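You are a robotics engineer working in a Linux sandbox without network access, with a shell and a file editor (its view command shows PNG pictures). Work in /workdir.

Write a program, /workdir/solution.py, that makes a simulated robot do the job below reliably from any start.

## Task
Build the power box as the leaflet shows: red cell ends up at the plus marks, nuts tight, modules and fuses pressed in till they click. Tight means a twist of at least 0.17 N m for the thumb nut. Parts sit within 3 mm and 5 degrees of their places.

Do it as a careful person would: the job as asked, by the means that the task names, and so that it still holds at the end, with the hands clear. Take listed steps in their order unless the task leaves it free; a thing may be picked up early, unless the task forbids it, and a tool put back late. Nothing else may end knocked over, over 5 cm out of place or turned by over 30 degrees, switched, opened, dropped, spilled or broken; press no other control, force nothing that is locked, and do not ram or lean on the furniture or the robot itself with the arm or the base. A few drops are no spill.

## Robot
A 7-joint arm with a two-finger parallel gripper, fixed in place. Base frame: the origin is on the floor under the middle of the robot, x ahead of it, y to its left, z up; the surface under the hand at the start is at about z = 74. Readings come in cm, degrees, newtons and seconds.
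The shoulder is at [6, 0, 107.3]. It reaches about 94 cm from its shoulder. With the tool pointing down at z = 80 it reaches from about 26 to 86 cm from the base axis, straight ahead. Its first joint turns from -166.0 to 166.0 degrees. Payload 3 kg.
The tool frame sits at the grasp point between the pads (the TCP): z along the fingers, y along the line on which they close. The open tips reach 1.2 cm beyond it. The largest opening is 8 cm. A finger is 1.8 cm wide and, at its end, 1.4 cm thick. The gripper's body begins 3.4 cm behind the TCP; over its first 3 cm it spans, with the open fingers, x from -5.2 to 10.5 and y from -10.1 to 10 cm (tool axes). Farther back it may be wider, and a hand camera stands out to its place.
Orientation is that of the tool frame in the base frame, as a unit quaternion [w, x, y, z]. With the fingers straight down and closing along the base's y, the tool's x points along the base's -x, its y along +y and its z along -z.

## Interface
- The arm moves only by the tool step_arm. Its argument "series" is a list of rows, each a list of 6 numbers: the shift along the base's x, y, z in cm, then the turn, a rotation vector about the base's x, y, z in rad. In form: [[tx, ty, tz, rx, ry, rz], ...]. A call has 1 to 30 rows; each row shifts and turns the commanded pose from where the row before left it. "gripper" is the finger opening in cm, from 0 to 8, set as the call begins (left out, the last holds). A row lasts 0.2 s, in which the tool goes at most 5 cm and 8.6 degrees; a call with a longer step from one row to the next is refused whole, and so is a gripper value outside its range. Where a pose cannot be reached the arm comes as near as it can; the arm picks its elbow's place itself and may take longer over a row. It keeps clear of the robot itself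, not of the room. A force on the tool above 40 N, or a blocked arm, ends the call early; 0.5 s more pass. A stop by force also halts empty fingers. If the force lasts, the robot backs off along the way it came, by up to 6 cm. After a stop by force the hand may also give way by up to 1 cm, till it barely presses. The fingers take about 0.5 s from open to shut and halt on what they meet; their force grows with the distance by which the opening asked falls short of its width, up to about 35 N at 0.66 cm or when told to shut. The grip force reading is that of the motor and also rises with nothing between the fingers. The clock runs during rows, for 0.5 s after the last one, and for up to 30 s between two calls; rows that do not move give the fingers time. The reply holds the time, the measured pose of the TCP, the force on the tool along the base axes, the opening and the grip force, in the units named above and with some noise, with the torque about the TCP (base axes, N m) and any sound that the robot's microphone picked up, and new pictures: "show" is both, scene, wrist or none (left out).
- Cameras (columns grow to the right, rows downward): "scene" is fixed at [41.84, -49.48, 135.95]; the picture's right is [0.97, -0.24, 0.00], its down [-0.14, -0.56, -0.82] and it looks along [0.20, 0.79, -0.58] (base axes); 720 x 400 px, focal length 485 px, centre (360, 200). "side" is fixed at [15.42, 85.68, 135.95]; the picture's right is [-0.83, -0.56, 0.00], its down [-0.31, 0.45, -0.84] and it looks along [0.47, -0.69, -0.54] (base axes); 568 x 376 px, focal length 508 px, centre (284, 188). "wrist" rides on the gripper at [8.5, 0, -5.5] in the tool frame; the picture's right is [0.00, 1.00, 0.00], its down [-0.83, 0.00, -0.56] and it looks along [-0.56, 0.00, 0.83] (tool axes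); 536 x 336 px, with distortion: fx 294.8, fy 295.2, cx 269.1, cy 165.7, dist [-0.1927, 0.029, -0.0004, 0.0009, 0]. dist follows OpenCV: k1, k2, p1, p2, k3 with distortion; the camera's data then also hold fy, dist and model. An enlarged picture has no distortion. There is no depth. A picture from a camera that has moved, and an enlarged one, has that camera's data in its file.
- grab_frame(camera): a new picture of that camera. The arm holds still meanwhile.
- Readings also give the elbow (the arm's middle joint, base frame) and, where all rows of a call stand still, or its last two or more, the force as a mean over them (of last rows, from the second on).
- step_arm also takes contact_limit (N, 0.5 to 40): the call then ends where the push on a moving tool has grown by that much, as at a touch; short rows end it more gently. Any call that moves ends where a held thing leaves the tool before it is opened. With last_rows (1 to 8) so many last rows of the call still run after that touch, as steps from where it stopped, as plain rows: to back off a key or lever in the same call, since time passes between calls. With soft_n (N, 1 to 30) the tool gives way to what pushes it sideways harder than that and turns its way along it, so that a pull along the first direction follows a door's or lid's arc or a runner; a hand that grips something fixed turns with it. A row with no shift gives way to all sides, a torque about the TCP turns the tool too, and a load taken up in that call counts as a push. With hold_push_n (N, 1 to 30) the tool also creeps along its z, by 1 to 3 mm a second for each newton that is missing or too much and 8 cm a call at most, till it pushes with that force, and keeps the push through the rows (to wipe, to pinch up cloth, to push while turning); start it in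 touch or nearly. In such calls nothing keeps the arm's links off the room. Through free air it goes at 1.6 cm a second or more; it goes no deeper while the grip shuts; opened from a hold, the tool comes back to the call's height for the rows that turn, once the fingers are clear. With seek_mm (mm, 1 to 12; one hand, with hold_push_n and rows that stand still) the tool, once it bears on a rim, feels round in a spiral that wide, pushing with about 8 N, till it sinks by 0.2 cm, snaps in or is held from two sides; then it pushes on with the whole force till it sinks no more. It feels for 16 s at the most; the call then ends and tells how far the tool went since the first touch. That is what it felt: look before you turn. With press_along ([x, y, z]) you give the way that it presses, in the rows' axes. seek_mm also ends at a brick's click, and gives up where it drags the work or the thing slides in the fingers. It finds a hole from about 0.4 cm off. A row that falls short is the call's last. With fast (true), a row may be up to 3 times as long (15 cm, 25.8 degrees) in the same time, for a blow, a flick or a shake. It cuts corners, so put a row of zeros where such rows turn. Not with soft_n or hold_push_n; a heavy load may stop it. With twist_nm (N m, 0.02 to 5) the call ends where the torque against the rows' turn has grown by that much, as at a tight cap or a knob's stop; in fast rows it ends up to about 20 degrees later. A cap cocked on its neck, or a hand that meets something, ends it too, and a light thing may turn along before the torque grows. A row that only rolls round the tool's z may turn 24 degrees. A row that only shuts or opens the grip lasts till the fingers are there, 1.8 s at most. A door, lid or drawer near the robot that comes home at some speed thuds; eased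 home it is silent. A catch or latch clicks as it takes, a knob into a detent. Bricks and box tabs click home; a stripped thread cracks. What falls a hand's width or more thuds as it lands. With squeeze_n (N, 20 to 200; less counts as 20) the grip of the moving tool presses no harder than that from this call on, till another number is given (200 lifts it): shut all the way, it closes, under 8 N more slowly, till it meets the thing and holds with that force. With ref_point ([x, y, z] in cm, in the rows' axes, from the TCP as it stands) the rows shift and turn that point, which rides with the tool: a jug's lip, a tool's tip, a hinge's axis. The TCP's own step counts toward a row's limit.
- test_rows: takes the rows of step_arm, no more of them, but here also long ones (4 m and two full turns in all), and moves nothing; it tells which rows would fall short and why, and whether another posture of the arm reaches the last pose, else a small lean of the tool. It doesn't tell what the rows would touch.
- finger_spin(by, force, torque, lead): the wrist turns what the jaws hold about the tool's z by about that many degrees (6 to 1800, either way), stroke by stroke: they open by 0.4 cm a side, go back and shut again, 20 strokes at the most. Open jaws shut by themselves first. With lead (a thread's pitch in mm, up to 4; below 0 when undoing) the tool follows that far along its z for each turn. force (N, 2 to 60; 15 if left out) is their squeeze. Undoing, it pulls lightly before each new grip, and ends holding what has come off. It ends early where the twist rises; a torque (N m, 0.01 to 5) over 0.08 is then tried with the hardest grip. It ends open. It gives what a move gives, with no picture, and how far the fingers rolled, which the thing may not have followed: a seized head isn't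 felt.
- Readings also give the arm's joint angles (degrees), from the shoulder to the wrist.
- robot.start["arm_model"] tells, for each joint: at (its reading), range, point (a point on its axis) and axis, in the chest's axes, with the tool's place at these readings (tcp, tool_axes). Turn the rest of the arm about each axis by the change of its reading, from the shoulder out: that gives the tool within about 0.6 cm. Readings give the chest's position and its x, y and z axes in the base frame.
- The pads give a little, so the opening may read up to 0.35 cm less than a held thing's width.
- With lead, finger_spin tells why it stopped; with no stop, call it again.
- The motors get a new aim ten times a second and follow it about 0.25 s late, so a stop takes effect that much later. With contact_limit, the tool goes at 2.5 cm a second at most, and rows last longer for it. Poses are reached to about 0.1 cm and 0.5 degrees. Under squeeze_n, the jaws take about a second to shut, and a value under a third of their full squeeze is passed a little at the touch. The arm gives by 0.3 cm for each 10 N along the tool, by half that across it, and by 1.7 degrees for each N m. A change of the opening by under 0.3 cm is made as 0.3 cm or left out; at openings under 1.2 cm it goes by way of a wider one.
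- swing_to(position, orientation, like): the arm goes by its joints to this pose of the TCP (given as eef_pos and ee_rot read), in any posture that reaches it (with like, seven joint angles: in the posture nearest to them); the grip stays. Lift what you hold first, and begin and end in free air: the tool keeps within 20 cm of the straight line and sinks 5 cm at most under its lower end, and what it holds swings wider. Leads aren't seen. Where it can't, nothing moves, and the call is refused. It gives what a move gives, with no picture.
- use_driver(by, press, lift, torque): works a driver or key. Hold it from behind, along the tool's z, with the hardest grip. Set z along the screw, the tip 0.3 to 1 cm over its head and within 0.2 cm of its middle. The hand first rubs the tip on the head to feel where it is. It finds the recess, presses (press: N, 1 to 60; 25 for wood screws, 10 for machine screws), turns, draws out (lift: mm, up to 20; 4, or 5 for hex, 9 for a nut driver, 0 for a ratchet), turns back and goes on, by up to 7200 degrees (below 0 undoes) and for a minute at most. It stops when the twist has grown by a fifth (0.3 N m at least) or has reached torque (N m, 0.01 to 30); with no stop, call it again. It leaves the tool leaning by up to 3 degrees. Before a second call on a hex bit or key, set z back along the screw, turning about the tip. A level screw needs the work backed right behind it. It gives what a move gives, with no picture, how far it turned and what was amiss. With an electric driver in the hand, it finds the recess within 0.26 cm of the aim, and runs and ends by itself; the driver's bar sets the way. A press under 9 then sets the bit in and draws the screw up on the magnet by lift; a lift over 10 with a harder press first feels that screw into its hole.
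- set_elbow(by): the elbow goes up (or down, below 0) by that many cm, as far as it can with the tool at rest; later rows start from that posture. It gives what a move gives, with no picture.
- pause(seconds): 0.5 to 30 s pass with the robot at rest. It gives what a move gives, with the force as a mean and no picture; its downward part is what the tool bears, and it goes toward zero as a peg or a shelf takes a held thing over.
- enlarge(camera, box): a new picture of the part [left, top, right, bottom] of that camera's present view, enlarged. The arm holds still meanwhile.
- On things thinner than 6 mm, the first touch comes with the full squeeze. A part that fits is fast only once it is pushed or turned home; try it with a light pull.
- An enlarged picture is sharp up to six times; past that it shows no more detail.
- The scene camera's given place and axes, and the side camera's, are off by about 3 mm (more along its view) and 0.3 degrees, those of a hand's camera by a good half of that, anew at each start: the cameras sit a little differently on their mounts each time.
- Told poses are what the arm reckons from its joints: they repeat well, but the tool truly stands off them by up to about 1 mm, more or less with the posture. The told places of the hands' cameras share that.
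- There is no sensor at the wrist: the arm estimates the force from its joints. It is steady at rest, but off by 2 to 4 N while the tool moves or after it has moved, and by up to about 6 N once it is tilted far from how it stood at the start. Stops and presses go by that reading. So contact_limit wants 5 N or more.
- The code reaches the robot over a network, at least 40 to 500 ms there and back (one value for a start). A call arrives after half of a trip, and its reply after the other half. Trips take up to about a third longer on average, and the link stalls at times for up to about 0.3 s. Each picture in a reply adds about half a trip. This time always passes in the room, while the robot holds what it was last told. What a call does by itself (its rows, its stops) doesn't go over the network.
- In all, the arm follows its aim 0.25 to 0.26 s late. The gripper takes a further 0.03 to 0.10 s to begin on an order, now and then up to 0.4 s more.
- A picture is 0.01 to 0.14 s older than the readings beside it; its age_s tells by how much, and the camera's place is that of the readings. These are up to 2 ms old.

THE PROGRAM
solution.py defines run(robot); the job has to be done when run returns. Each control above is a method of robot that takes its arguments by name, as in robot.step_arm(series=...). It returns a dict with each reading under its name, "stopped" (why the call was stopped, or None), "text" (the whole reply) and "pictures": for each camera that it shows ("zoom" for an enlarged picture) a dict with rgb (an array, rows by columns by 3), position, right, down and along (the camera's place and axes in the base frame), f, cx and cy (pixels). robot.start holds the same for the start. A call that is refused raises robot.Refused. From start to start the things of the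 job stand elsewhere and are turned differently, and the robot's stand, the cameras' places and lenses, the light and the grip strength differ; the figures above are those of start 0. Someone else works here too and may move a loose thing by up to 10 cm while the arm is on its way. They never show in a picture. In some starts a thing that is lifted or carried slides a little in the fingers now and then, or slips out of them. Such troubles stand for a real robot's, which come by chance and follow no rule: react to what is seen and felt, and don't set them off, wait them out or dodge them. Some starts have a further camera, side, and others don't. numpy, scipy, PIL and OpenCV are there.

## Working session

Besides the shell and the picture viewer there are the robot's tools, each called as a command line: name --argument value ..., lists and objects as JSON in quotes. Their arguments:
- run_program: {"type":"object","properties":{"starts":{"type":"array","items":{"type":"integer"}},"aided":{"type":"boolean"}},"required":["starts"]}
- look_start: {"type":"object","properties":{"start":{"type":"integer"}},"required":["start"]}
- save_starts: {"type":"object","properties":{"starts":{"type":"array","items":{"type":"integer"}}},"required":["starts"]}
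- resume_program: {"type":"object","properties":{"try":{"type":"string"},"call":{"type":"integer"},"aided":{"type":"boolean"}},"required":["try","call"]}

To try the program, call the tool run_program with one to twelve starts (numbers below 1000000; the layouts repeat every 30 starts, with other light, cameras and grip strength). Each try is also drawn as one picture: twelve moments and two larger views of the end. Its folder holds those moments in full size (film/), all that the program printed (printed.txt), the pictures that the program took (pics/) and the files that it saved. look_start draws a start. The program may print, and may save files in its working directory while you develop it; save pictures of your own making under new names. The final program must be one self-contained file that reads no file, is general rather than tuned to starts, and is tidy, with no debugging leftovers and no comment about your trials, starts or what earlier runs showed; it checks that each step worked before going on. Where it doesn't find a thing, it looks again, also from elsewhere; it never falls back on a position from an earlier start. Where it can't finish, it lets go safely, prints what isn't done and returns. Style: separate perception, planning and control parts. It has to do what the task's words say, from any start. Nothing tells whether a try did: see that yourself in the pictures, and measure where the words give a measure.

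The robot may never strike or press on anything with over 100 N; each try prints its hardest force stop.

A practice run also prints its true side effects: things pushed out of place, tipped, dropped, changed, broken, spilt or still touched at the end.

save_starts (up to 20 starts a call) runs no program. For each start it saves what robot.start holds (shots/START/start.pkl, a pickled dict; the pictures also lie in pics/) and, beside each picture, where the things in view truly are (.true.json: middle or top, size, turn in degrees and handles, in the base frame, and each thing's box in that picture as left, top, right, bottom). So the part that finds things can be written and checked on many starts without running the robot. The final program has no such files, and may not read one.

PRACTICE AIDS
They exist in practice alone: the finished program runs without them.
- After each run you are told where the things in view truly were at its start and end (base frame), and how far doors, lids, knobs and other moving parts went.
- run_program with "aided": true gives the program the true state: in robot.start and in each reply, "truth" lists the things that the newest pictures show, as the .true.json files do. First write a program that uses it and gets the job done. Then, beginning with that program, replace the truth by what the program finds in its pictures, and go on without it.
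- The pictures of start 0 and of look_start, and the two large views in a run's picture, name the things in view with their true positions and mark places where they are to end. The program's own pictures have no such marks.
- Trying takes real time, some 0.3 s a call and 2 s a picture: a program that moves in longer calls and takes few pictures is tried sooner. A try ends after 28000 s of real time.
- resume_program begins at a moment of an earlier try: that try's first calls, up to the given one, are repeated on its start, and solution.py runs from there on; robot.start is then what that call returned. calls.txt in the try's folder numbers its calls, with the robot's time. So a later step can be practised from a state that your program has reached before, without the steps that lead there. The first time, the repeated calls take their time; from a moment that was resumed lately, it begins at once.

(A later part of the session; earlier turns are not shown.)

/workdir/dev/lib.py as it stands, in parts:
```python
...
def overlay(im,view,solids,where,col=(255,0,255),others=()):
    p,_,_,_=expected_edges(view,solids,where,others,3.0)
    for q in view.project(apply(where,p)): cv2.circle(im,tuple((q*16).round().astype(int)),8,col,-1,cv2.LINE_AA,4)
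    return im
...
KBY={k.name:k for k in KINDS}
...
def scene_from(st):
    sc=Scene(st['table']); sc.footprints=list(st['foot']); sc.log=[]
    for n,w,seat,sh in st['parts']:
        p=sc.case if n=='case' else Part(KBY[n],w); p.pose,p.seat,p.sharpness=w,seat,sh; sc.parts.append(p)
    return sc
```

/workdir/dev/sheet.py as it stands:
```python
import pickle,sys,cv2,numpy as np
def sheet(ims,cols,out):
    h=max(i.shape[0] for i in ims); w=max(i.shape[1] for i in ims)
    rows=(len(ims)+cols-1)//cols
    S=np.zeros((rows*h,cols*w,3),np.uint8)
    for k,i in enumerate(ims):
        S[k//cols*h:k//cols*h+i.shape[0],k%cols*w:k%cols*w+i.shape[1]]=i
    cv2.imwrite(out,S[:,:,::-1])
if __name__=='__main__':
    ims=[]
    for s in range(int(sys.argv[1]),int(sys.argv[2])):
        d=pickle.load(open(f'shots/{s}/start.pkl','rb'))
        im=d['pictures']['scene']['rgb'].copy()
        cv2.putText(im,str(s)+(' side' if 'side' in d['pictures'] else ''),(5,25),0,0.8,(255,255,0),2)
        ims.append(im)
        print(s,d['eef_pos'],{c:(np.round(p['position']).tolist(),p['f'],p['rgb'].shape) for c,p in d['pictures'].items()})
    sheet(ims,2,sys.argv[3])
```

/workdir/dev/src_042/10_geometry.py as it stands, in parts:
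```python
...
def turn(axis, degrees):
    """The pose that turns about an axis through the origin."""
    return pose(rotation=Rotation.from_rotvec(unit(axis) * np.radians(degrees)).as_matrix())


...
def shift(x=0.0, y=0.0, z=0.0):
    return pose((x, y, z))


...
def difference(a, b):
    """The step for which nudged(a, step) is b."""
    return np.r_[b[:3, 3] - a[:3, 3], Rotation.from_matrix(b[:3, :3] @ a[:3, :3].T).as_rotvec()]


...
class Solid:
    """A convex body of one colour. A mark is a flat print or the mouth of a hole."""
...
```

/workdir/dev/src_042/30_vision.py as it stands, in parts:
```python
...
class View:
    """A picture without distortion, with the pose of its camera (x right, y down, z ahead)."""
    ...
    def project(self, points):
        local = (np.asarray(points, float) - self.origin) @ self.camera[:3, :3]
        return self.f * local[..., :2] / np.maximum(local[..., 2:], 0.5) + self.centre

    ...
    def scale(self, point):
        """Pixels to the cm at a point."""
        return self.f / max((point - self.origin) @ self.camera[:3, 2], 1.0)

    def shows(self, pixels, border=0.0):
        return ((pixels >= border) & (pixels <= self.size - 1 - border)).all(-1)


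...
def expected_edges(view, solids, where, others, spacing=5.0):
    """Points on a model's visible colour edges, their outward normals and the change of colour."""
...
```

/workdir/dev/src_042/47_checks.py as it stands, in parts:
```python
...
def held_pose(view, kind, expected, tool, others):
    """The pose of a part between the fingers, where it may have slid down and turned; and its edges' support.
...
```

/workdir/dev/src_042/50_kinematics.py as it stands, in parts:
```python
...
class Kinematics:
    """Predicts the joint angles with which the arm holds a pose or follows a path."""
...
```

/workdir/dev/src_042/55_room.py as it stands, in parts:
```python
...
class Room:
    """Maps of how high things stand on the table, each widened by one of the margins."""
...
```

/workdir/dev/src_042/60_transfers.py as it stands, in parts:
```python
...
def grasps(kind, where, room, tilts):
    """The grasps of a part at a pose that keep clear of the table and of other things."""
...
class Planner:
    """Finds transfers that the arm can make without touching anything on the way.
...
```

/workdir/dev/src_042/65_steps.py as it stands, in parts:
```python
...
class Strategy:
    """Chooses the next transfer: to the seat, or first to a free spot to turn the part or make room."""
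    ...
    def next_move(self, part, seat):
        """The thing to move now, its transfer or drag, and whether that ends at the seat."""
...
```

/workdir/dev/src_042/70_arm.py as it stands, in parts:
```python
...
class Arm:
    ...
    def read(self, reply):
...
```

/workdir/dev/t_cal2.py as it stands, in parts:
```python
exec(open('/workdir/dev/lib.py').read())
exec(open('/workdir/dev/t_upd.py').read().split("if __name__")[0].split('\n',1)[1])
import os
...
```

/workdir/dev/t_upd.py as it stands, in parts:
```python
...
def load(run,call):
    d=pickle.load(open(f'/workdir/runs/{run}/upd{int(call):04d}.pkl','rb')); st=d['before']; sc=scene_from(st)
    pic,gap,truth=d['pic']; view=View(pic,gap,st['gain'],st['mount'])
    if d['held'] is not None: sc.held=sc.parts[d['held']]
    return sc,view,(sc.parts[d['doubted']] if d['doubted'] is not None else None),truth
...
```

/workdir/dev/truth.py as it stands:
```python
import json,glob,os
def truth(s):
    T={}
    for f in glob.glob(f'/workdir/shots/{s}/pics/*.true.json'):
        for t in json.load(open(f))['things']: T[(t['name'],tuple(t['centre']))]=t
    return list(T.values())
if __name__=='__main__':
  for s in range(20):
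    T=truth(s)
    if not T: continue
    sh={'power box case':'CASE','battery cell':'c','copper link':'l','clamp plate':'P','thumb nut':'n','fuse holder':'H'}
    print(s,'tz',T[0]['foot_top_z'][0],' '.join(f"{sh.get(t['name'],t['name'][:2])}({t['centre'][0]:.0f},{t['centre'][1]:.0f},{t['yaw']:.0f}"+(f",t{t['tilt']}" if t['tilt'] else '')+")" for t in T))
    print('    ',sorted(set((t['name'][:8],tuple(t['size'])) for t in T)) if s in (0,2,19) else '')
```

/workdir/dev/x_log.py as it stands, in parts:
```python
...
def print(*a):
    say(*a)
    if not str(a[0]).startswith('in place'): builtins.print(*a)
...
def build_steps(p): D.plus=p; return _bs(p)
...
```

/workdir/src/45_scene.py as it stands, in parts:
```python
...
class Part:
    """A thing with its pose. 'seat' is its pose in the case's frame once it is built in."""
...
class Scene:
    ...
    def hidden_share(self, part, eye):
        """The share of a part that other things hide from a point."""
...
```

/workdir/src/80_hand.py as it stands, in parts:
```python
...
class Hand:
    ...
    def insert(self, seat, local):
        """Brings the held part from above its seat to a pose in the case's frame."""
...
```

```bash
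cd /workdir && cat solution.py | head -60; for r in 045 046; do echo == $r; cat runs/${r}_start786/printed.txt | cut -c1-250 | head -60; tail -8 runs/${r}_start786/calls.txt; done
```

```text
import numpy as np
def show(tag,r):
    T=[t for t in r.get('truth') or [] if t['name'] in('thumb nut','power box case')]
    print(tag,r.get('eef_pos'),r.get('ee_rot'),r.get('ft_force'),r.get('finger_gap'),[(t['name'][:5],t['centre'],t['tilt']) for t in T],[l for l in r['text'].splitlines() if l.startswith(('fingers r','stopped','heard'))])
def look(robot,tag):
    r=robot.enlarge(camera='wrist',box=[160,150,380,290]); show(tag,r)
def run(robot):
    show('s',robot.start)
    look(robot,'start')
    for k in range(3):
        r=robot.finger_spin(by=90,force=15,torque=0.35,lead=1.0); show('spin',r); look(robot,'after')
== 045
time: 343.8
eef_pos: [77.39, 18.0, 86.98]
ee_rot: [-0.001, 0.053, 0.999, 0.0]
ft_force: [-0.9, -0.4, 1.1]
torque: [-0.09, -0.15, 0.1]
finger_gap: 2.33
gripper_force: 35.3
joint angles: [15.7, 46.8, -2.2, 78.2, 2.0, 55.2, 19.2]
elbow: [33.71, 7.48, 122.89]
joints allow a turn about the tool's z of: [110.0, -250.0]
chest position: [0.01, 0.01, 107.29]
chest axes: [[1.0, 0.0, 0.0], [0.0, 1.0, 0.0], [0.0, 0.0, 1.0]]
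stopped in row 6: the force on the tool changed by as much as was asked; the commanded pose now lies on the row's line, as far along as the tool got
Traceback (most recent call last):
  File "solution.py", line 9, in run
    look(robot,'start')
    ~~~~^^^^^^^^^^^^^^^
  File "solution.py", line 6, in look
    r=robot.enlarge(camera='wrist',box=[160,150,380,290]); show(tag,r)
                                                           ~~~~^^^^^^^
  File "solution.py", line 4, in show
    print(tag,r['eef_pos'],r['ft_force'],r['finger_gap'],[(t['name'][:5],t['centre'],t['tilt']) for t in T],[l for l in r['text'].splitlines() if l.startswith(('fingers r','stopped','heard'))])
              ~^^^^^^^^^^^
KeyError: 'eef_pos'
170 332.3 s enlarge
171 334.5 s step_arm
172 336.4 s step_arm
173 337.8 s step_arm
174 341.7 s step_arm
175 341.8 s enlarge
176 343.8 s step_arm
177 344.0 s enlarge
== 046
s [77.39, 18.0, 86.98] [-0.001, 0.053, 0.999, 0.0] [-0.9, -0.4, 1.1] 2.33 [('power', [76.6, 9.3, 79.8], 0), ('thumb', [77.5, 17.9, 86.2], 0), ('thumb', [52.3, 11.4, 74.8], 0)] ["stopped in row 6: the force on the tool changed by as much as was asked;
start None None None None [('power', [76.6, 9.3, 79.8], 0), ('thumb', [77.5, 17.9, 86.2], 0), ('thumb', [52.3, 11.4, 74.8], 0)] []
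spin [77.42, 18.12, 87.13] [-0.001, 0.745, 0.667, -0.001] [1.6, 1.1, 2.6] 3.66 [('power', [76.6, 9.3, 79.8], 0), ('thumb', [77.5, 17.9, 86.2], 0), ('thumb', [52.3, 11.4, 74.8], 0)] ['fingers rolled: 90.0']
after None None None None [('power', [76.6, 9.3, 79.8], 0), ('thumb', [77.5, 17.9, 86.2], 0), ('thumb', [52.3, 11.4, 74.8], 0)] []
spin [77.46, 18.0, 87.16] [-0.001, 0.548, 0.837, -0.003] [0.8, 0.8, 0.2] 3.69 [('power', [76.5, 9.3, 79.8], 0), ('thumb', [77.5, 17.9, 86.2], 0), ('thumb', [52.3, 11.4, 74.8], 0)] ['fingers rolled: 90.0']
after None None None None [('power', [76.5, 9.3, 79.8], 0), ('thumb', [77.5, 17.9, 86.2], 0), ('thumb', [52.3, 11.4, 74.8], 0)] []
spin [77.44, 17.99, 87.12] [-0.001, 0.746, 0.666, -0.003] [0.7, 0.8, 2.1] 3.63 [('power', [76.5, 9.3, 79.8], 0), ('thumb', [77.5, 17.9, 86.2], 0), ('thumb', [52.3, 11.4, 74.8], 0)] ['fingers rolled: 90.0']
after None None None None [('power', [76.5, 9.3, 79.8], 0), ('thumb', [77.5, 17.9, 86.2], 0), ('thumb', [52.3, 11.4, 74.8], 0)] []
176 343.8 s step_arm
177 344.0 s enlarge
178 351.6 s finger_spin
179 351.7 s enlarge
180 372.6 s finger_spin
181 372.7 s enlarge
182 386.3 s finger_spin
183 386.5 s enlarge
```

```bash
cd /workdir && cat > solution.py <<'E'
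import numpy as np
def show(tag,r):
    T=[t for t in r.get('truth') or [] if t['name'] in('thumb nut','power box case')]
    print(tag,r.get('time'),r.get('eef_pos'),r.get('ee_rot'),r.get('ft_force'),r.get('finger_gap'),[(t['name'][:5],t['centre'],t['tilt']) for t in T],[l for l in r['text'].splitlines() if l.startswith(('fingers r','stopped','heard'))])
def look(robot,tag):
    r=robot.enlarge(camera='wrist',box=[160,150,380,290]); show(tag,r)
def run(robot):
    r=robot.finger_spin(by=900,force=15,torque=0.35,lead=1.0); show('spin',r); print(r['text']); look(robot,'after')
E
```

```text
(no output)
```

resume_program --try "044_start786" --call 176 --aided true

```text
start 786: the program ran to its end; ended at 404 s after 2 calls; force stops 0; side effects: none; picture: runs/047_start786/film.png
truly, at the start (base frame, cm): power box case middle [76.6, 9.3, 79.8], turned -96.0 degrees; battery cell middle [70.3, 31.5, 77.5], turned -5.0 degrees; battery cell middle [80.1, 30.5, 77.5], turned -97.0 degrees; battery cell middle [65.5, 38.4, 75.6], turned -96.0 degrees; battery cell middle [72.1, 26.3, 77.5], turned -10.0 degrees; copper link middle [57.0, 0.2, 74.6], turned -55.0 degrees; copper link middle [60.7, 30.8, 74.6], turned -15.0 degrees; clamp plate middle [60.8, 11.0, 74.5], turned 76.0 degrees; thumb nut middle [57.3, 23.2, 74.8], turned 86.0 degrees; thumb nut middle [52.3, 11.4, 74.8], turned 53.0 degrees; yellow fuse middle [51.7, -11.4, 74.4], turned -114.0 degrees; green fuse middle [58.1, -20.5, 74.4], turned 92.0 degrees; orange fuse middle [59.4, -9.1, 74.4], turned 168.0 degrees; usb module middle [75.0, -9.8, 76.0], turned 115.0 degrees; lamp module middle [84.1, -9.8, 76.0], turned 134.0 degrees; fuse holder middle [68.0, -13.5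, 75.1], turned -90.0 degrees
truly, at the end (base frame, cm): power box case middle [76.5, 9.4, 79.8], turned -96.0 degrees; battery cell middle [79.2, 12.1, 79.0], turned -26.0 degrees; battery cell middle [79.7, 17.7, 79.0], turned -103.0 degrees; battery cell middle [74.6, 12.7, 79.0], turned 99.0 degrees; battery cell middle [75.2, 18.1, 79.0], turned -16.0 degrees; copper link middle [77.4, 17.9, 83.1], turned -96.0 degrees; copper link middle [76.8, 12.4, 83.1], turned -96.0 degrees; clamp plate middle [77.2, 15.1, 84.3], turned 84.0 degrees; thumb nut middle [77.4, 17.9, 86.0], turned -120.0 degrees; thumb nut middle [52.3, 11.4, 74.8], turned 53.0 degrees; yellow fuse middle [51.7, -11.4, 74.4], turned -114.0 degrees; green fuse middle [58.1, -20.5, 74.4], turned 92.0 degrees; orange fuse middle [59.4, -9.1, 74.4], turned 168.0 degrees; usb module middle [75.0, -9.8, 76.0], turned 115.0 degrees; lamp module middle [84.1, -9.8, 76.0], turned 134.0 degrees; power box leaflet middle [101.5, -0.1, 87.3], turned -82.0 degrees
spin 403.8 [77.37, 18.0, 86.77] [0.0, 0.062, 0.998, 0.005] [0.4, 2.0, 2.7] 3.69 [('power', [76.5, 9.4, 79.8], 0), ('thumb', [77.4, 17.9, 86.0], 0), ('thumb', [52.3, 11.4, 74.8], 0)] ['fingers rolled: 900.0']
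time: 403.8
eef_pos: [77.37, 18.0, 86.77]
ee_rot: [0.0, 0.062, 0.998, 0.005]
ft_force: [0.4, 2.0, 2.7]
mean force: [0.42, 1.99, 2.56]
torque: [-0.03, 0.08, -0.05]
finger_gap: 3.69
gripper_force: 0.1
joint angles: [14.1, 46.8, 0.0, 78.6, 0.7, 54.5, 20.8]
elbow: [33.78, 6.98, 122.9]
chest position: [0.01, 0.01, 107.29]
chest axes: [[1.0, 0.0, 0.0], [0.0, 1.0, 0.0], [0.0, 0.0, 1.0]]
fingers rolled: 900.0
strokes: 7
after None None None None None [('power', [76.5, 9.4, 79.8], 0), ('thumb', [77.4, 17.9, 86.0], 0), ('thumb', [52.3, 11.4, 74.8], 0)] []
```

```bash
cd /workdir && grep -c slid runs/044_start786/log.txt; grep -E "slid|slipped" runs/044_start786/log.txt | head -5 | cut -c1-200; cat > solution.py <<'E'
import numpy as np
S=[0.0]*6
def show(tag,r):
    T=[t for t in r.get('truth') or [] if t['name'] in('thumb nut','power box case')][:2]
    print(tag,r.get('eef_pos'),r.get('ft_force'),r.get('torque'),r.get('finger_gap'),[(t['centre'],t['tilt'],t['yaw']) for t in T],[l[:50] for l in r['text'].splitlines() if l.startswith(('fingers r','stopped','heard'))])
def look(robot,tag):
    r=robot.enlarge(camera='wrist',box=[160,150,380,290]); show(tag,r)
def pull(robot):
    r=robot.step_arm(series=[[0,0,.1,0,0,0]]*4+[S]*3); show(' pulled',r); look(robot,'  ')
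    r=robot.step_arm(series=[[0,0,-.1,0,0,0]]*4+[S]*3); show(' back',r)
def run(robot):
    pull(robot)
    r=robot.step_arm(series=[S]*5,hold_push_n=4); show('push',r); look(robot,'  ')
    pull(robot)
    for k in range(3):
        r=robot.step_arm(series=[[0,0,0,0,0,-np.radians(10)]]*3,hold_push_n=4); show('rolled 30',r); look(robot,'  ')
        pull(robot)
E
```

```text
0
```

resume_program --try "044_start786" --call 176 --aided true

```text
start 786: the program ran to its end; ended at 372 s after 23 calls; force stops 0; side effects: pb nut0 is still touched; picture: runs/048_start786/film.png
truly, at the start (base frame, cm): power box case middle [76.6, 9.3, 79.8], turned -96.0 degrees; battery cell middle [70.3, 31.5, 77.5], turned -5.0 degrees; battery cell middle [80.1, 30.5, 77.5], turned -97.0 degrees; battery cell middle [65.5, 38.4, 75.6], turned -96.0 degrees; battery cell middle [72.1, 26.3, 77.5], turned -10.0 degrees; copper link middle [57.0, 0.2, 74.6], turned -55.0 degrees; copper link middle [60.7, 30.8, 74.6], turned -15.0 degrees; clamp plate middle [60.8, 11.0, 74.5], turned 76.0 degrees; thumb nut middle [57.3, 23.2, 74.8], turned 86.0 degrees; thumb nut middle [52.3, 11.4, 74.8], turned 53.0 degrees; yellow fuse middle [51.7, -11.4, 74.4], turned -114.0 degrees; green fuse middle [58.1, -20.5, 74.4], turned 92.0 degrees; orange fuse middle [59.4, -9.1, 74.4], turned 168.0 degrees; usb module middle [75.0, -9.8, 76.0], turned 115.0 degrees; lamp module middle [84.1, -9.8, 76.0], turned 134.0 degrees; fuse holder middle [68.0, -13.5, 75.1], turned -90.0 degrees
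truly, at the end (base frame, cm): power box case middle [76.6, 9.3, 79.8], turned -96.0 degrees; battery cell middle [79.2, 12.1, 79.0], turned -26.0 degrees; battery cell middle [79.8, 17.7, 79.0], turned -103.0 degrees; battery cell middle [74.6, 12.7, 79.0], turned 98.0 degrees; battery cell middle [75.3, 18.1, 79.0], turned -16.0 degrees; copper link middle [77.5, 17.9, 83.1], turned -97.0 degrees; copper link middle [76.9, 12.4, 83.1], turned -96.0 degrees; clamp plate middle [77.3, 15.1, 84.3], turned 84.0 degrees; thumb nut middle [77.5, 17.9, 86.2], turned -6.0 degrees; thumb nut middle [52.3, 11.4, 74.8], turned 53.0 degrees; yellow fuse middle [51.7, -11.4, 74.4], turned -114.0 degrees; green fuse middle [58.1, -20.5, 74.4], turned 92.0 degrees; orange fuse middle [59.4, -9.1, 74.4], turned 168.0 degrees; usb module middle [75.0, -9.8, 76.0], turned 115.0 degrees; lamp module middle [84.1, -9.8, 76.0], turned 134.0 degrees; power box leaflet middle [101.5, -0.1, 87.3], turned -82.0 degrees
ck [77.45, 18.02, 86.99] [0.4, -1.9, -0.5] [0.03, 0.09, 0.04] 2.33 [([76.6, 9.3, 79.8], 0, -96.0), ([77.5, 17.9, 86.2], 0, 84.0)] []
push [77.49, 18.04, 86.99] [-4.3, -0.6, 4.0] [-0.17, -0.16, 0.04] 2.33 [([76.6, 9.3, 79.8], 0, -96.0), ([77.5, 17.9, 86.2], 0, 84.0)] []
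   None None None None [([76.6, 9.3, 79.8], 0, -96.0), ([77.5, 17.9, 86.2], 0, 84.0)] []
 pulled [77.48, 18.02, 87.18] [-0.2, 1.0, 1.4] [-0.13, -0.23, -0.03] 2.33 [([76.6, 9.3, 79.8], 0, -96.0), ([77.5, 17.9, 86.4], 0, 84.0)] []
   None None None None [([76.6, 9.3, 79.8], 0, -96.0), ([77.5, 17.9, 86.4], 0, 84.0)] []
 back [77.47, 18.03, 86.98] [-1.0, -0.2, 5.8] [-0.07, -0.21, -0.04] 2.33 [([76.6, 9.3, 79.8], 0, -96.0), ([77.5, 17.9, 86.2], 0, 84.0)] []
rolled 30 [77.48, 18.03, 86.97] [0.8, 0.2, 3.6] [-0.02, -0.04, 0.02] 2.33 [([76.6, 9.3, 79.8], 0, -96.0), ([77.5, 17.9, 86.2], 0, 54.0)] []
   None None None None [([76.6, 9.3, 79.8], 0, -96.0), ([77.5, 17.9, 86.2], 0, 54.0)] []
 pulled [77.48, 18.03, 86.97] [1.0, 0.6, -3.8] [-0.03, -0.08, 0.01] 2.33 [([76.6, 9.3, 79.8], 0, -96.0), ([77.5, 17.9, 86.2], 0, 54.0)] []
   None None None None [([76.6, 9.3, 79.8], 0, -96.0), ([77.5, 17.9, 86.2], 0, 54.0)] []
 back [77.48, 18.03, 86.97] [0.2, 0.4, 3.5] [-0.03, -0.03, 0.02] 2.33 [([76.6, 9.3, 79.8], 0, -96.0), ([77.5, 17.9, 86.2], 0, 54.0)] []
rolled 30 [77.49, 18.04, 86.95] [-0.5, -0.2, 4.5] [-0.01, -0.13, 0.0] 2.33 [([76.6, 9.3, 79.8], 0, -96.0), ([77.5, 17.9, 86.2], 0, 24.0)] []
   None None None None [([76.6, 9.3, 79.8], 0, -96.0), ([77.5, 17.9, 86.2], 0, 24.0)] []
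 pulled [77.49, 18.04, 86.96] [0.2, 0.2, -6.3] [0.0, -0.16, 0.0] 2.33 [([76.6, 9.3, 79.8], 0, -96.0), ([77.5, 17.9, 86.2], 0, 24.0)] []
   None None None None [([76.6, 9.3, 79.8], 0, -96.0), ([77.5, 17.9, 86.2], 0, 24.0)] []
 back [77.49, 18.04, 86.95] [-1.2, -0.2, 3.5] [-0.01, -0.11, 0.01] 2.33 [([76.6, 9.3, 79.8], 0, -96.0), ([77.5, 17.9, 86.2], 0, 24.0)] []
rolled 30 [77.5, 18.03, 86.94] [5.3, 0.8, 3.3] [0.03, 0.17, -0.05] 2.33 [([76.6, 9.3, 79.8], 0, -96.0), ([77.5, 17.9, 86.2], 0, -6.0)] []
   None None None None [([76.6, 9.3, 79.8], 0, -96.0), ([77.5, 17.9, 86.2], 0, -6.0)] []
 pulled [77.5, 18.03, 86.94] [4.1, 1.0, -3.7] [0.0, 0.02, -0.09] 2.33 [([76.6, 9.3, 79.8], 0, -96.0), ([77.5, 17.9, 86.2], 0, -6.0)] []
   None None None None [([76.6, 9.3, 79.8], 0, -96.0), ([77.5, 17.9, 86.2], 0, -6.0)] []
 back [77.5, 18.03, 86.94] [0.9, 0.1, 3.4] [-0.03, 0.13, -0.08] 2.33 [([76.6, 9.3, 79.8], 0, -96.0), ([77.5, 17.9, 86.2], 0, -6.0)] []
```

```bash
cd /workdir && grep -h "PLAN thumb" runs/0[34]*/log.txt | grep -v "pitch -\?0>-\?0" | cut -c1-170 | head; cat dev/t_upd.py; awk -F'[][ ]' '$2>=185 && $2<=290' runs/044_start786/log.txt | cut -c1-200 | head -30; ls runs/044_start786/upd0[12]* | tail -40 | tr '\n' ' '
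```

```text
[139 271s] PLAN thumb nut [64.6, 20.2, 74.9] stage [56.0, 28.0] yaw 0>0 pitch 6>6 w 2.45 open 4.45 level 4 true-est [0.08, -0.09, -0.12] tilt 0/0 dyaw 0
[143 308s] PLAN thumb nut [64.8, 20.1, 75.0] stage [58.0, 28.0] yaw -0>-0 pitch 6>6 w 2.45 open 4.45 level 4 true-est [-0.06, -0.0, -0.19] tilt 0/0 dyaw 0
[236 571s] PLAN thumb nut [59.1, 20.3, 75.0] stage [56.0, 2.0] yaw 15>-15 pitch 6>6 w 2.45 open 4.45 level 4 true-est [-0.09, 0.03, -0.19] tilt 0/0 dyaw 0
[139 267s] PLAN thumb nut [64.7, 20.1, 74.9] stage [56.0, 10.0] yaw -0>-0 pitch 6>6 w 2.45 open 4.45 level 3 true-est [-0.0, -0.05, -0.09] tilt 0/0 dyaw 0
exec(open('/workdir/dev/lib.py').read())
# t_upd.py run call...: replays scene updates
def load(run,call):
    d=pickle.load(open(f'/workdir/runs/{run}/upd{int(call):04d}.pkl','rb')); st=d['before']; sc=scene_from(st)
    pic,gap,truth=d['pic']; view=View(pic,gap,st['gain'],st['mount'])
    if d['held'] is not None: sc.held=sc.parts[d['held']]
    return sc,view,(sc.parts[d['doubted']] if d['doubted'] is not None else None),truth
if __name__=='__main__':
  ims=[]
  for a in sys.argv[1:]:
    run,call=a.split(':'); sc,view,doubted,truth=load(run,call); before={p:p.pose for p in sc.parts}
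    sc.update(view,doubted); print(a,'doubted',doubted and doubted.kind.name)
    im=show(view)
    for p in sc.parts: overlay(im,view,p.kind.solids,p.pose,others=sc.bodies(view,p))
    cv2.putText(im,a,(3,14),0,0.5,(255,255,0),1); ims.append(im)
    ev=Evidence(view,sc.table); m=ev.members; k=np.where(m.max(-1)>0.5,m.argmax(-1)+1,0)
    ims.append(cv2.resize(PAL[k],im.shape[1::-1],interpolation=cv2.INTER_NEAREST))
  h=max(i.shape[0] for i in ims); w=max(i.shape[1] for i in ims); cols=4; S=np.zeros((-(-len(ims)//cols)*h,cols*w,3),np.uint8)
  for k,i in enumerate(ims): S[k//cols*h:k//cols*h+i.shape[0],k%cols*w:k%cols*w+i.shape[1]]=i
  Image.fromarray(cv2.resize(S,None,fx=.7,fy=.7,interpolation=cv2.INTER_AREA)).save('/workdir/view/a.png')
[185 391s]    case [-0.05, 0.07, -0.22] sup 0.89 true-est [0.1, -0.23, -0.06] tilt 0/0 dyaw 0
[185 391s] setback: a thumb nut is not in its place
[217 447s]  scene + [] - [('green fuse', [58.0, -20.0, 75.0])]
[217 447s]        green fuse [58.2, -18.5, 74.5] 0 sup 0.48
[225 460s]  scene + [('green fuse', [58.0, -20.0, 75.0])] - []
[230 467s] PLAN thumb nut [52.2, 11.5, 74.9] HOME yaw 0>-6 pitch -0>-0 w 2.45 open 4.45 level 14 true-est [0.07, -0.07, -0.14] tilt 0/0 dyaw 0
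[233 476s]  hover corr [0.08, 0.0] [np.float64(1.0)] true-est [0.13, -0.12, -0.14] tilt 0/0 dyaw 0
[236 482s]  gap 2.29 [0.1, 2.0, 2.0]
[238 486s]  hold: nominal true-est [-0.13, -0.11, 0.11] tilt 1/0 dyaw 0
[238 486s]     tight [-0.02, -0.03, 0.01] [-0.1, -0.1, 0.0] sup 0.87 true-est [-0.12, -0.08, 0.09] tilt 1/0 dyaw 0
[238 486s]    case [-0.02, -0.04, -0.05] sup 1.0 true-est [0.1, -0.2, -0.06] tilt 0/0 dyaw 0
[239 488s]  ease_in True calls 1 [0.07, -0.06, 0.01] [0.0, -0.5, 2.1]
[240 546s]    ! fingers rolled: 900.0
[241 607s]    ! fingers rolled: 900.0
[242 650s]    ! fingers rolled: 423.0
[242 650s]    ! stopped: the twist at the wrist rose to the torque asked for
[242 650s]  spin 0.35 ['fingers rolled: 423.0', 'stopped: the twist at the wrist rose to the torque asked for'] [77.42, 18.02, 86.07] [-0.1, 0.2, 0.3]
[243 670s]    ! fingers rolled: 2.0
[243 670s]    ! stopped: the twist at the wrist rose to the torque asked for
[243 670s]  spin 0.35 ['fingers rolled: 2.0', 'stopped: the twist at the wrist rose to the torque asked for'] [77.42, 18.06, 86.07] [0.2, 0.6, 1.0]
[245 671s]    case [0.06, 0.05, 0.23] sup 1.0 true-est [-0.06, -0.16, -0.06] tilt 0/0 dyaw -0
[245 671s]  inspect [-0.07, 0.0] sup 0.94 true-est [-0.03, -0.18, -0.07] tilt 0/0 dyaw 0
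[245 671s] in place: a thumb nut
[268 702s]  scene + [('orange fuse', [26.0, -4.0, 75.0])] - []
[272 710s]  scene + [] - [('green fuse', [58.0, -20.0, 75.0])]
[272 710s]        green fuse [58.2, -18.5, 74.5] 0 sup 0.48
[278 719s]  scene + [] - [('orange fuse', [26.0, -4.0, 75.0])]
[278 719s]        orange fuse [24.8, -4.0, 74.5] 0 sup 0.0
[278 719s]        orange fuse [29.3, -21.9, 74.5] 0 sup 0.0
[278 719s]        orange fuse [24.7, -23.1, 74.5] 0 sup 0.0
runs/044_start786/upd0207.pkl runs/044_start786/upd0209.pkl runs/044_start786/upd0211.pkl runs/044_start786/upd0213.pkl runs/044_start786/upd0215.pkl runs/044_start786/upd0217.pkl runs/044_start786/upd0219.pkl runs/044_start786/upd0221.pkl runs/044_start786/upd0223.pkl runs/044_start786/upd0225.pkl runs/044_start786/upd0227.pkl runs/044_start786/upd0229.pkl runs/044_start786/upd0230.pkl runs/044_start786/upd0233.pkl runs/044_start786/upd0248.pkl runs/044_start786/upd0250.pkl runs/044_start786/upd0252.pkl runs/044_start786/upd0254.pkl runs/044_start786/upd0256.pkl runs/044_start786/upd0258.pkl runs/044_start786/upd0260.pkl runs/044_start786/upd0262.pkl runs/044_start786/upd0264.pkl runs/044_start786/upd0266.pkl runs/044_start786/upd0268.pkl runs/044_start786/upd0270.pkl runs/044_start786/upd0272.pkl runs/044_start786/upd0274.pkl runs/044_start786/upd0276.pkl runs/044_start786/upd0278.pkl runs/044_start786/upd0280.pkl runs/044_start786/upd0282.pkl runs/044_start786/upd0284.pkl runs/044_start786/upd0286.pkl runs/044_start786/upd0288.pkl runs/044_start786/upd0290.pkl runs/044_start786/upd0292.pkl runs/044_start786/upd0294.pkl runs/044_start786/upd0296.pkl runs/044_start786/upd0298.pkl 
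```

```bash
cd /workdir && cat > dev/t_seen.py <<'E'
import sys; A=sys.argv[1:]; sys.argv=sys.argv[:1]; __name__='x'
exec(open('/workdir/dev/t_upd.py').read())
run=A[0]; p=np.array([float(v) for v in A[1].split(',')]); lo,hi=int(A[2]),int(A[3])
ims=[]
for f in sorted(glob.glob(f'/workdir/runs/{run}/upd*.pkl')):
    c=int(f[-8:-4])
    if lo<=c<=hi:
        sc,view,d,t=load(run,c); q=view.project(p)
        if view.shows(q,5):
            nut=Part(NUT,shift(*p)@shift(z=-.85)); 
            print(c,np.round(view.origin),round(view.scale(p),1),'hidden',round(sc.hidden_share(nut,view.origin),2))
            im=show(view); x,y=q.astype(int); im=cv2.copyMakeBorder(im,60,60,60,60,0)[y:y+120,x:x+120]; im=cv2.resize(im,None,fx=2,fy=2); cv2.putText(im,str(c),(3,14),0,0.5,(255,255,0),1); ims.append(im)
while len(ims)%5: ims.append(ims[0]*0)
Image.fromarray(np.vstack([np.hstack(ims[i:i+5]) for i in range(0,len(ims),5)])).save('/workdir/view/a.png')
E
python3 dev/t_seen.py 044_start786 87.7,16.0,75.1 186 230
```

```text
187 [ 64.  16. 120.] 6.9 hidden 0.0
189 [ 68.   9. 115.] 7.9 hidden 0.0
191 [ 61.  39. 113.] 8.1 hidden 0.11
201 [ 79.  12. 115.] 9.0 hidden 0.0
203 [ 78.  24. 115.] 8.5 hidden 0.0
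205 [ 72.   7. 108.] 9.5 hidden 0.0
217 [ 68.   6. 110.] 10.1 hidden 0.0
```

View /workdir/view/a.png

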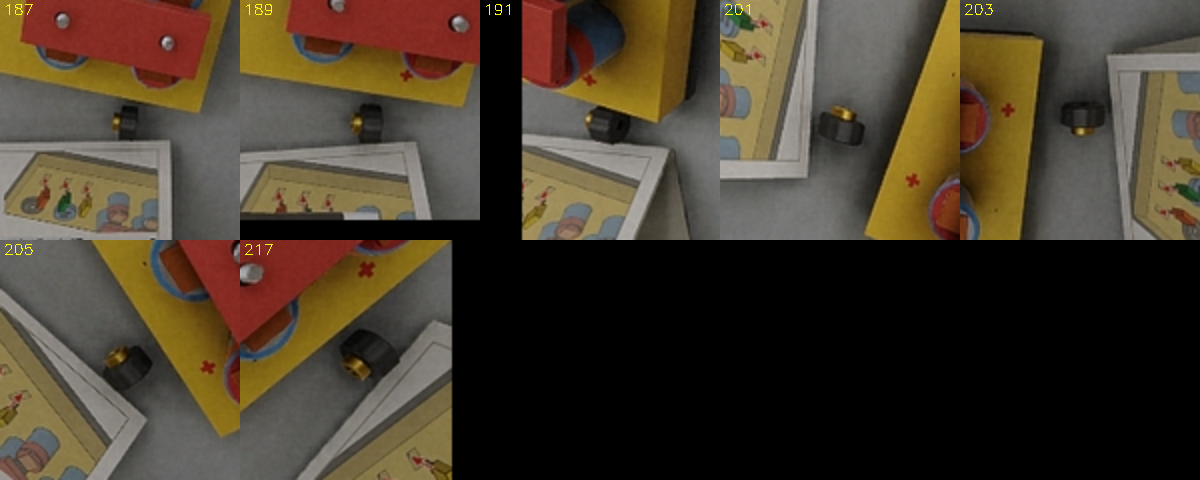

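```bash
cd /workdir && cat dev/t_plan.py | head -40; cat > dev/t_nut.py <<'E'
exec(open('/workdir/dev/lib.py').read())
s0=pickle.load(open('/workdir/shots/0/start.pkl','rb'))
st=pickle.load(open('/workdir/runs/044_start786/state0245.pkl','rb')); sc=scene_from(st)
print([(p.kind.name,np.round(p.middle,1)) for p in sc.parts if p.kind in LARGE_KINDS])
K=Kinematics(s0['arm_model'],np.array(s0['chest position'])); P=Planner(K); S=Strategy(P,sc)
seat=build_steps(WELLS)[3][1]
for yaw in (-90,):
    w=shift(87.7,16.0,sc.table)@turn(Z,yaw)@NUT.rests[2]
    part=Part(NUT,w); sc.parts.append(part); t=time.time()
    print(len(grasps(NUT,w,Room(sc,part),ALL_TILTS)))
    try: r=S.next_move(part,seat); print(r[0].kind.name,r[1],r[2])
    except Trouble as e: print(e)
    print(time.time()-t); sc.parts.remove(part)
E
python3 dev/t_nut.py
```

```text
exec(open('/workdir/dev/lib.py').read())
from truth import truth
class Part:
    def __init__(s,k,p): s.kind,s.pose=k,p
KN={'power box case':CASE,'battery cell':CELL,'copper link':LINK,'clamp plate':PLATE,'thumb nut':NUT,'usb module':USB,'lamp module':LAMP,'fuse holder':HOLDER,**{f.name:f for f in FUSES}}
def parts_of(T):
    out=[]
    for t in T:
        k=KN[t['name']]
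        r=k.rests[0] if t['tilt']<45 else k.rests[1] if t['tilt']>135 else k.rests[2]
        out.append(Part(k,shift(t['centre'][0],t['centre'][1],t['foot_top_z'][0])@turn(Z,t['yaw'])@r))
    out.append(Part(LEAFLET,shift(87,14,74)@turn(Z,-90)))
    return out
if __name__=='__main__':
  print(len(HAND_POINTS),len(FINGER_POINTS))
  st=pickle.load(open('/workdir/shots/0/start.pkl','rb'))
  K=Kinematics(st['arm_model'],np.array(st['chest position'])); P=Planner(K)
  ps=parts_of(truth(0)); case=ps[0]
  for p in ps[1:]:
    if p.kind not in GRIPS: continue
    t=time.time(); room=Room([q for q in ps if q is not p],74.); t1=time.time()
    g=grasps(p.kind,p.pose,room,UPRIGHT_ONLY); t2=time.time(); g2=grasps(p.kind,p.pose,room,ALL_TILTS); t3=time.time()
    base={CELL:shift(-8.6,-2.3,WELL_FLOOR+7)@UPSIDE_DOWN,LINK:shift(-8.6,0,8.25),PLATE:shift(-5.8,0,9.55),NUT:shift(-8.6,0,11),USB:shift(3.7,3,2.1),LAMP:shift(9.1,3,2.1)}.get(p.kind,shift(2.8,-3.5,2.9))
    tg=[case.pose@base@turn(Z,a) for a in range(0,360,p.kind.period or 15)]
    tr=P.transfer(p.kind,g,tg,room); t4=time.time()
    if tr is None: tr=P.transfer(p.kind,g2,tg,room)
    print(p.kind.name,len(g),len(g2),np.round([t1-t,t2-t1,t3-t2,t4-t3,time.time()-t4],2), tr and (round(yaw_of(tr.grasp.tool)),round(pitch_of(tr.grasp.tool)),round(yaw_of(tr.path[-1])),round(pitch_of(tr.path[-1])),tr.grasp.opening,len(tr.path),max(q[2,3] for q in tr.path).round(1)))
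[('leaflet', array([99.6, -0. , 87.2])), ('case', array([76.6,  9.6, 79.9]))]
0
the hand cannot get at the thumb nut
0.7217741012573242
```

```bash
cd /workdir && cat > dev/t_hold4.py <<'E'
exec(open('/workdir/dev/lib.py').read())
ims=[]
for f in sorted(glob.glob('/workdir/runs/044_*/hold*.pkl')):
    (pic,gap,truth),exp,kind,tool,gain,mount,parts=pickle.load(open(f,'rb'))
    if kind!='yellow fuse': continue
    view=View(pic,gap,gain,mount); k=KBY[kind]; others=[view.fingers]+[(KBY[n].solids,w) for n,w in parts]
    solids=[Solid(s.vertices,"unknown") if s.colour in("steel","brass") else s for s in k.solids]
    n=len(expected_edges(view,solids,exp,others)[0]); nf=len(expected_edges(view,solids,exp,others[:1])[0])
    w,sup=held_pose(view,k,exp,tool,others)
    print(f[14:],n,nf,round(sup,2),np.round(difference(exp,w)[:3],2))
    if sup<.7 or n<.3*nf:
        im=show(view); overlay(im,view,solids,exp,others=others); cv2.putText(im,f[23:],(3,14),0,0.5,(255,255,255),1); ims.append(cv2.resize(im,(402,252)))
ims=ims[:12]
while len(ims)%3: ims.append(ims[0]*0)
Image.fromarray(np.vstack([np.hstack(ims[i:i+3]) for i in range(0,len(ims),3)])).save('/workdir/view/a.png')
E
python3 dev/t_hold4.py
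```

```text
044_start338/hold0453.pkl 150 150 0.49 [ 0.01 -0.02  0.  ]
044_start338/hold0472.pkl 18 54 0.9 [-0.02 -0.   -0.02]
044_start512/hold0345.pkl 160 160 0.9 [-0.04  0.07 -0.09]
044_start512/hold0362.pkl 20 56 0.63 [-0.   -0.03 -0.02]
044_start523/hold0399.pkl 152 152 0.94 [ 0.02  0.02 -0.07]
044_start523/hold0417.pkl 132 132 1.0 [ 0.01 -0.01 -0.07]
044_start523/hold0434.pkl 147 147 0.9 [-0.01  0.08 -0.01]
044_start523/hold0451.pkl 3 51 0.0 [ 0.01 -0.   -0.  ]
044_start523/hold0458.pkl 123 123 0.99 [ 0.13 -0.05 -0.15]
044_start523/hold0476.pkl 3 52 0.17 [ 0.03  0.   -0.  ]
044_start523/hold0483.pkl 104 104 0.99 [ 0.01  0.02 -0.03]
044_start523/hold0543.pkl 12 61 0.81 [-0.05 -0.02 -0.02]
044_start554/hold0337.pkl 113 113 0.98 [-0.01  0.07 -0.1 ]
044_start554/hold0372.pkl 157 157 0.92 [ 0.01  0.08 -0.03]
044_start554/hold0390.pkl 29 64 0.66 [ 0.   -0.03 -0.02]
044_start585/hold0327.pkl 105 105 0.99 [ 0.02 -0.03 -0.06]
044_start585/hold0345.pkl 156 156 0.93 [ 0.03  0.07 -0.04]
044_start585/hold0363.pkl 31 65 0.92 [-0.02 -0.01 -0.03]
044_start616/hold0303.pkl 132 132 0.99 [ 0.05  0.01 -0.09]
044_start616/hold0320.pkl 76 101 0.97 [-0.03  0.03 -0.01]
044_start616/hold0337.pkl 33 53 0.76 [ 0.    0.01 -0.02]
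044_start647/hold0275.pkl 104 104 1.0 [-0.03  0.08 -0.1 ]
044_start647/hold0293.pkl 149 149 1.0 [-0.19  0.31 -0.25]
044_start647/hold0310.pkl 31 61 0.9 [-0.01 -0.05 -0.05]
044_start678/hold0309.pkl 158 158 0.95 [-0.01  0.07 -0.1 ]
044_start678/hold0327.pkl 4 54 0.17 [-0.01 -0.   -0.02]
044_start678/hold0334.pkl 102 102 0.98 [ 0.05  0.03 -0.07]
044_start678/hold0352.pkl 4 53 0.17 [ 0.    0.03 -0.  ]
044_start678/hold0359.pkl 101 101 0.99 [ 0.05  0.02 -0.01]
044_start678/hold0421.pkl 8 58 0.79 [-0.02  0.01 -0.01]
044_start709/hold0408.pkl 132 132 1.0 [ 0.03 -0.02 -0.07]
044_start709/hold0425.pkl 152 152 0.94 [-0.02  0.08 -0.1 ]
044_start709/hold0443.pkl 30 63 0.9 [-0.02 -0.02 -0.03]
044_start721/hold0468.pkl 105 105 0.48 [-0.   -0.   -0.06]
044_start721/hold0478.pkl 77 92 1.0 [ 0.01  0.01 -0.53]
044_start721/hold0488.pkl 73 73 1.0 [ 0.01 -0.01 -0.01]
044_start721/hold0498.pkl 72 72 0.99 [-0.02 -0.    0.  ]
044_start721/hold0508.pkl 67 74 1.0 [ 0.02  0.02 -0.05]
044_start721/hold0529.pkl 31 53 0.96 [-0.37 -0.06 -0.57]
044_start753/hold0391.pkl 134 134 1.0 [-0.02 -0.04 -0.03]
044_start753/hold0409.pkl 152 152 0.79 [-0.03  0.08 -0.08]
044_start753/hold0426.pkl 36 57 0.96 [-0.03  0.04 -0.42]
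```

View /workdir/view/a.png

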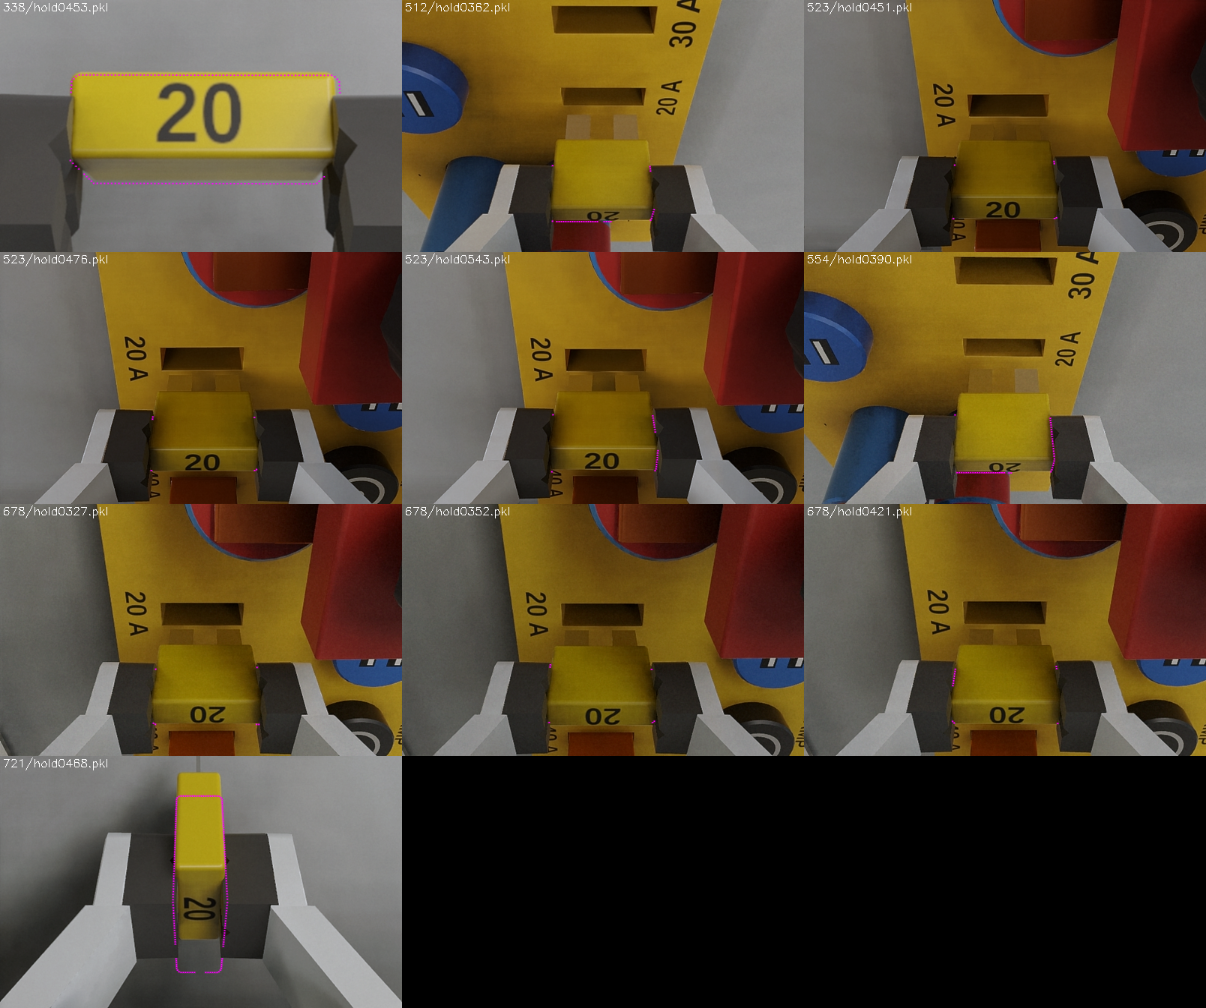

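```bash
cd /workdir && ls shots | tr '\n' ' '; python3 - <<'E'
import sys,collections; sys.path.insert(0,'dev')
from truth import truth
C=collections.Counter()
for s in range(20):
    for t in truth(s):
        C[(t['name'] if 'fuse' not in t['name'] or 'holder' in t['name'] else 'fuse', int(round(t['tilt']/10)*10), round(t['centre'][2]*2)/2)]+=1
for k in sorted(C): print(k,C[k])
E
awk -F'[][ ]' '$2>=450 && $2<=470' runs/044_start721/log.txt | cut -c1-220; python3 dev/t_upd.py 044_start721:458 044_start721:459 044_start721:462
```

```text
0 1 10 11 12 13 14 15 16 17 18 19 2 3 4 5 6 7 8 9 ('battery cell', 0, 77.5) 5
('battery cell', 90, 75.5) 23
('battery cell', 180, 77.5) 28
('clamp plate', 0, 74.5) 14
('copper link', 0, 74.5) 28
('fuse', 0, 76.0) 7
('fuse', 90, 74.5) 35
('fuse holder', 0, 75.0) 7
('lamp module', 0, 76.0) 14
('power box case', 0, 80.0) 14
('thumb nut', 0, 75.0) 28
('usb module', 0, 76.0) 14
[454 1188s]    ! heard: snap
[455 1189s]  press -0.01 clicks 1
[455 1189s] in place: the green fuse
[459 1192s]  scene + [('yellow fuse', [70.0, -7.0, 76.0])] - []
[459 1192s] PLAN yellow fuse [70.2, -7.0, 77.9] stage [59.0, -5.0] yaw 6>-225 pitch 6>-48 w 0.9 open 2.9 level 7 true-est [0.14, -0.06, -1.84] tilt 0/180 dyaw 1
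[462 1201s]  hover corr [0.0, 0.0] [] true-est [0.14, -0.06, -1.84] tilt 0/180 dyaw 1
[465 1206s]  gap 0.82 [1.4, -0.2, -0.2]
[468 1213s]  hold: nominal true-est [0.13, -0.05, 1.89] tilt 54/126 dyaw 0
[468 1213s]     tight [-0.05, 0.0, 0.04] [0.1, -0.1, -0.0] sup 0.48 true-est [0.17, -0.05, 1.85] tilt 54/126 dyaw 0
044_start721:458 doubted None
044_start721:459 doubted yellow fuse
044_start721:462 doubted None
```

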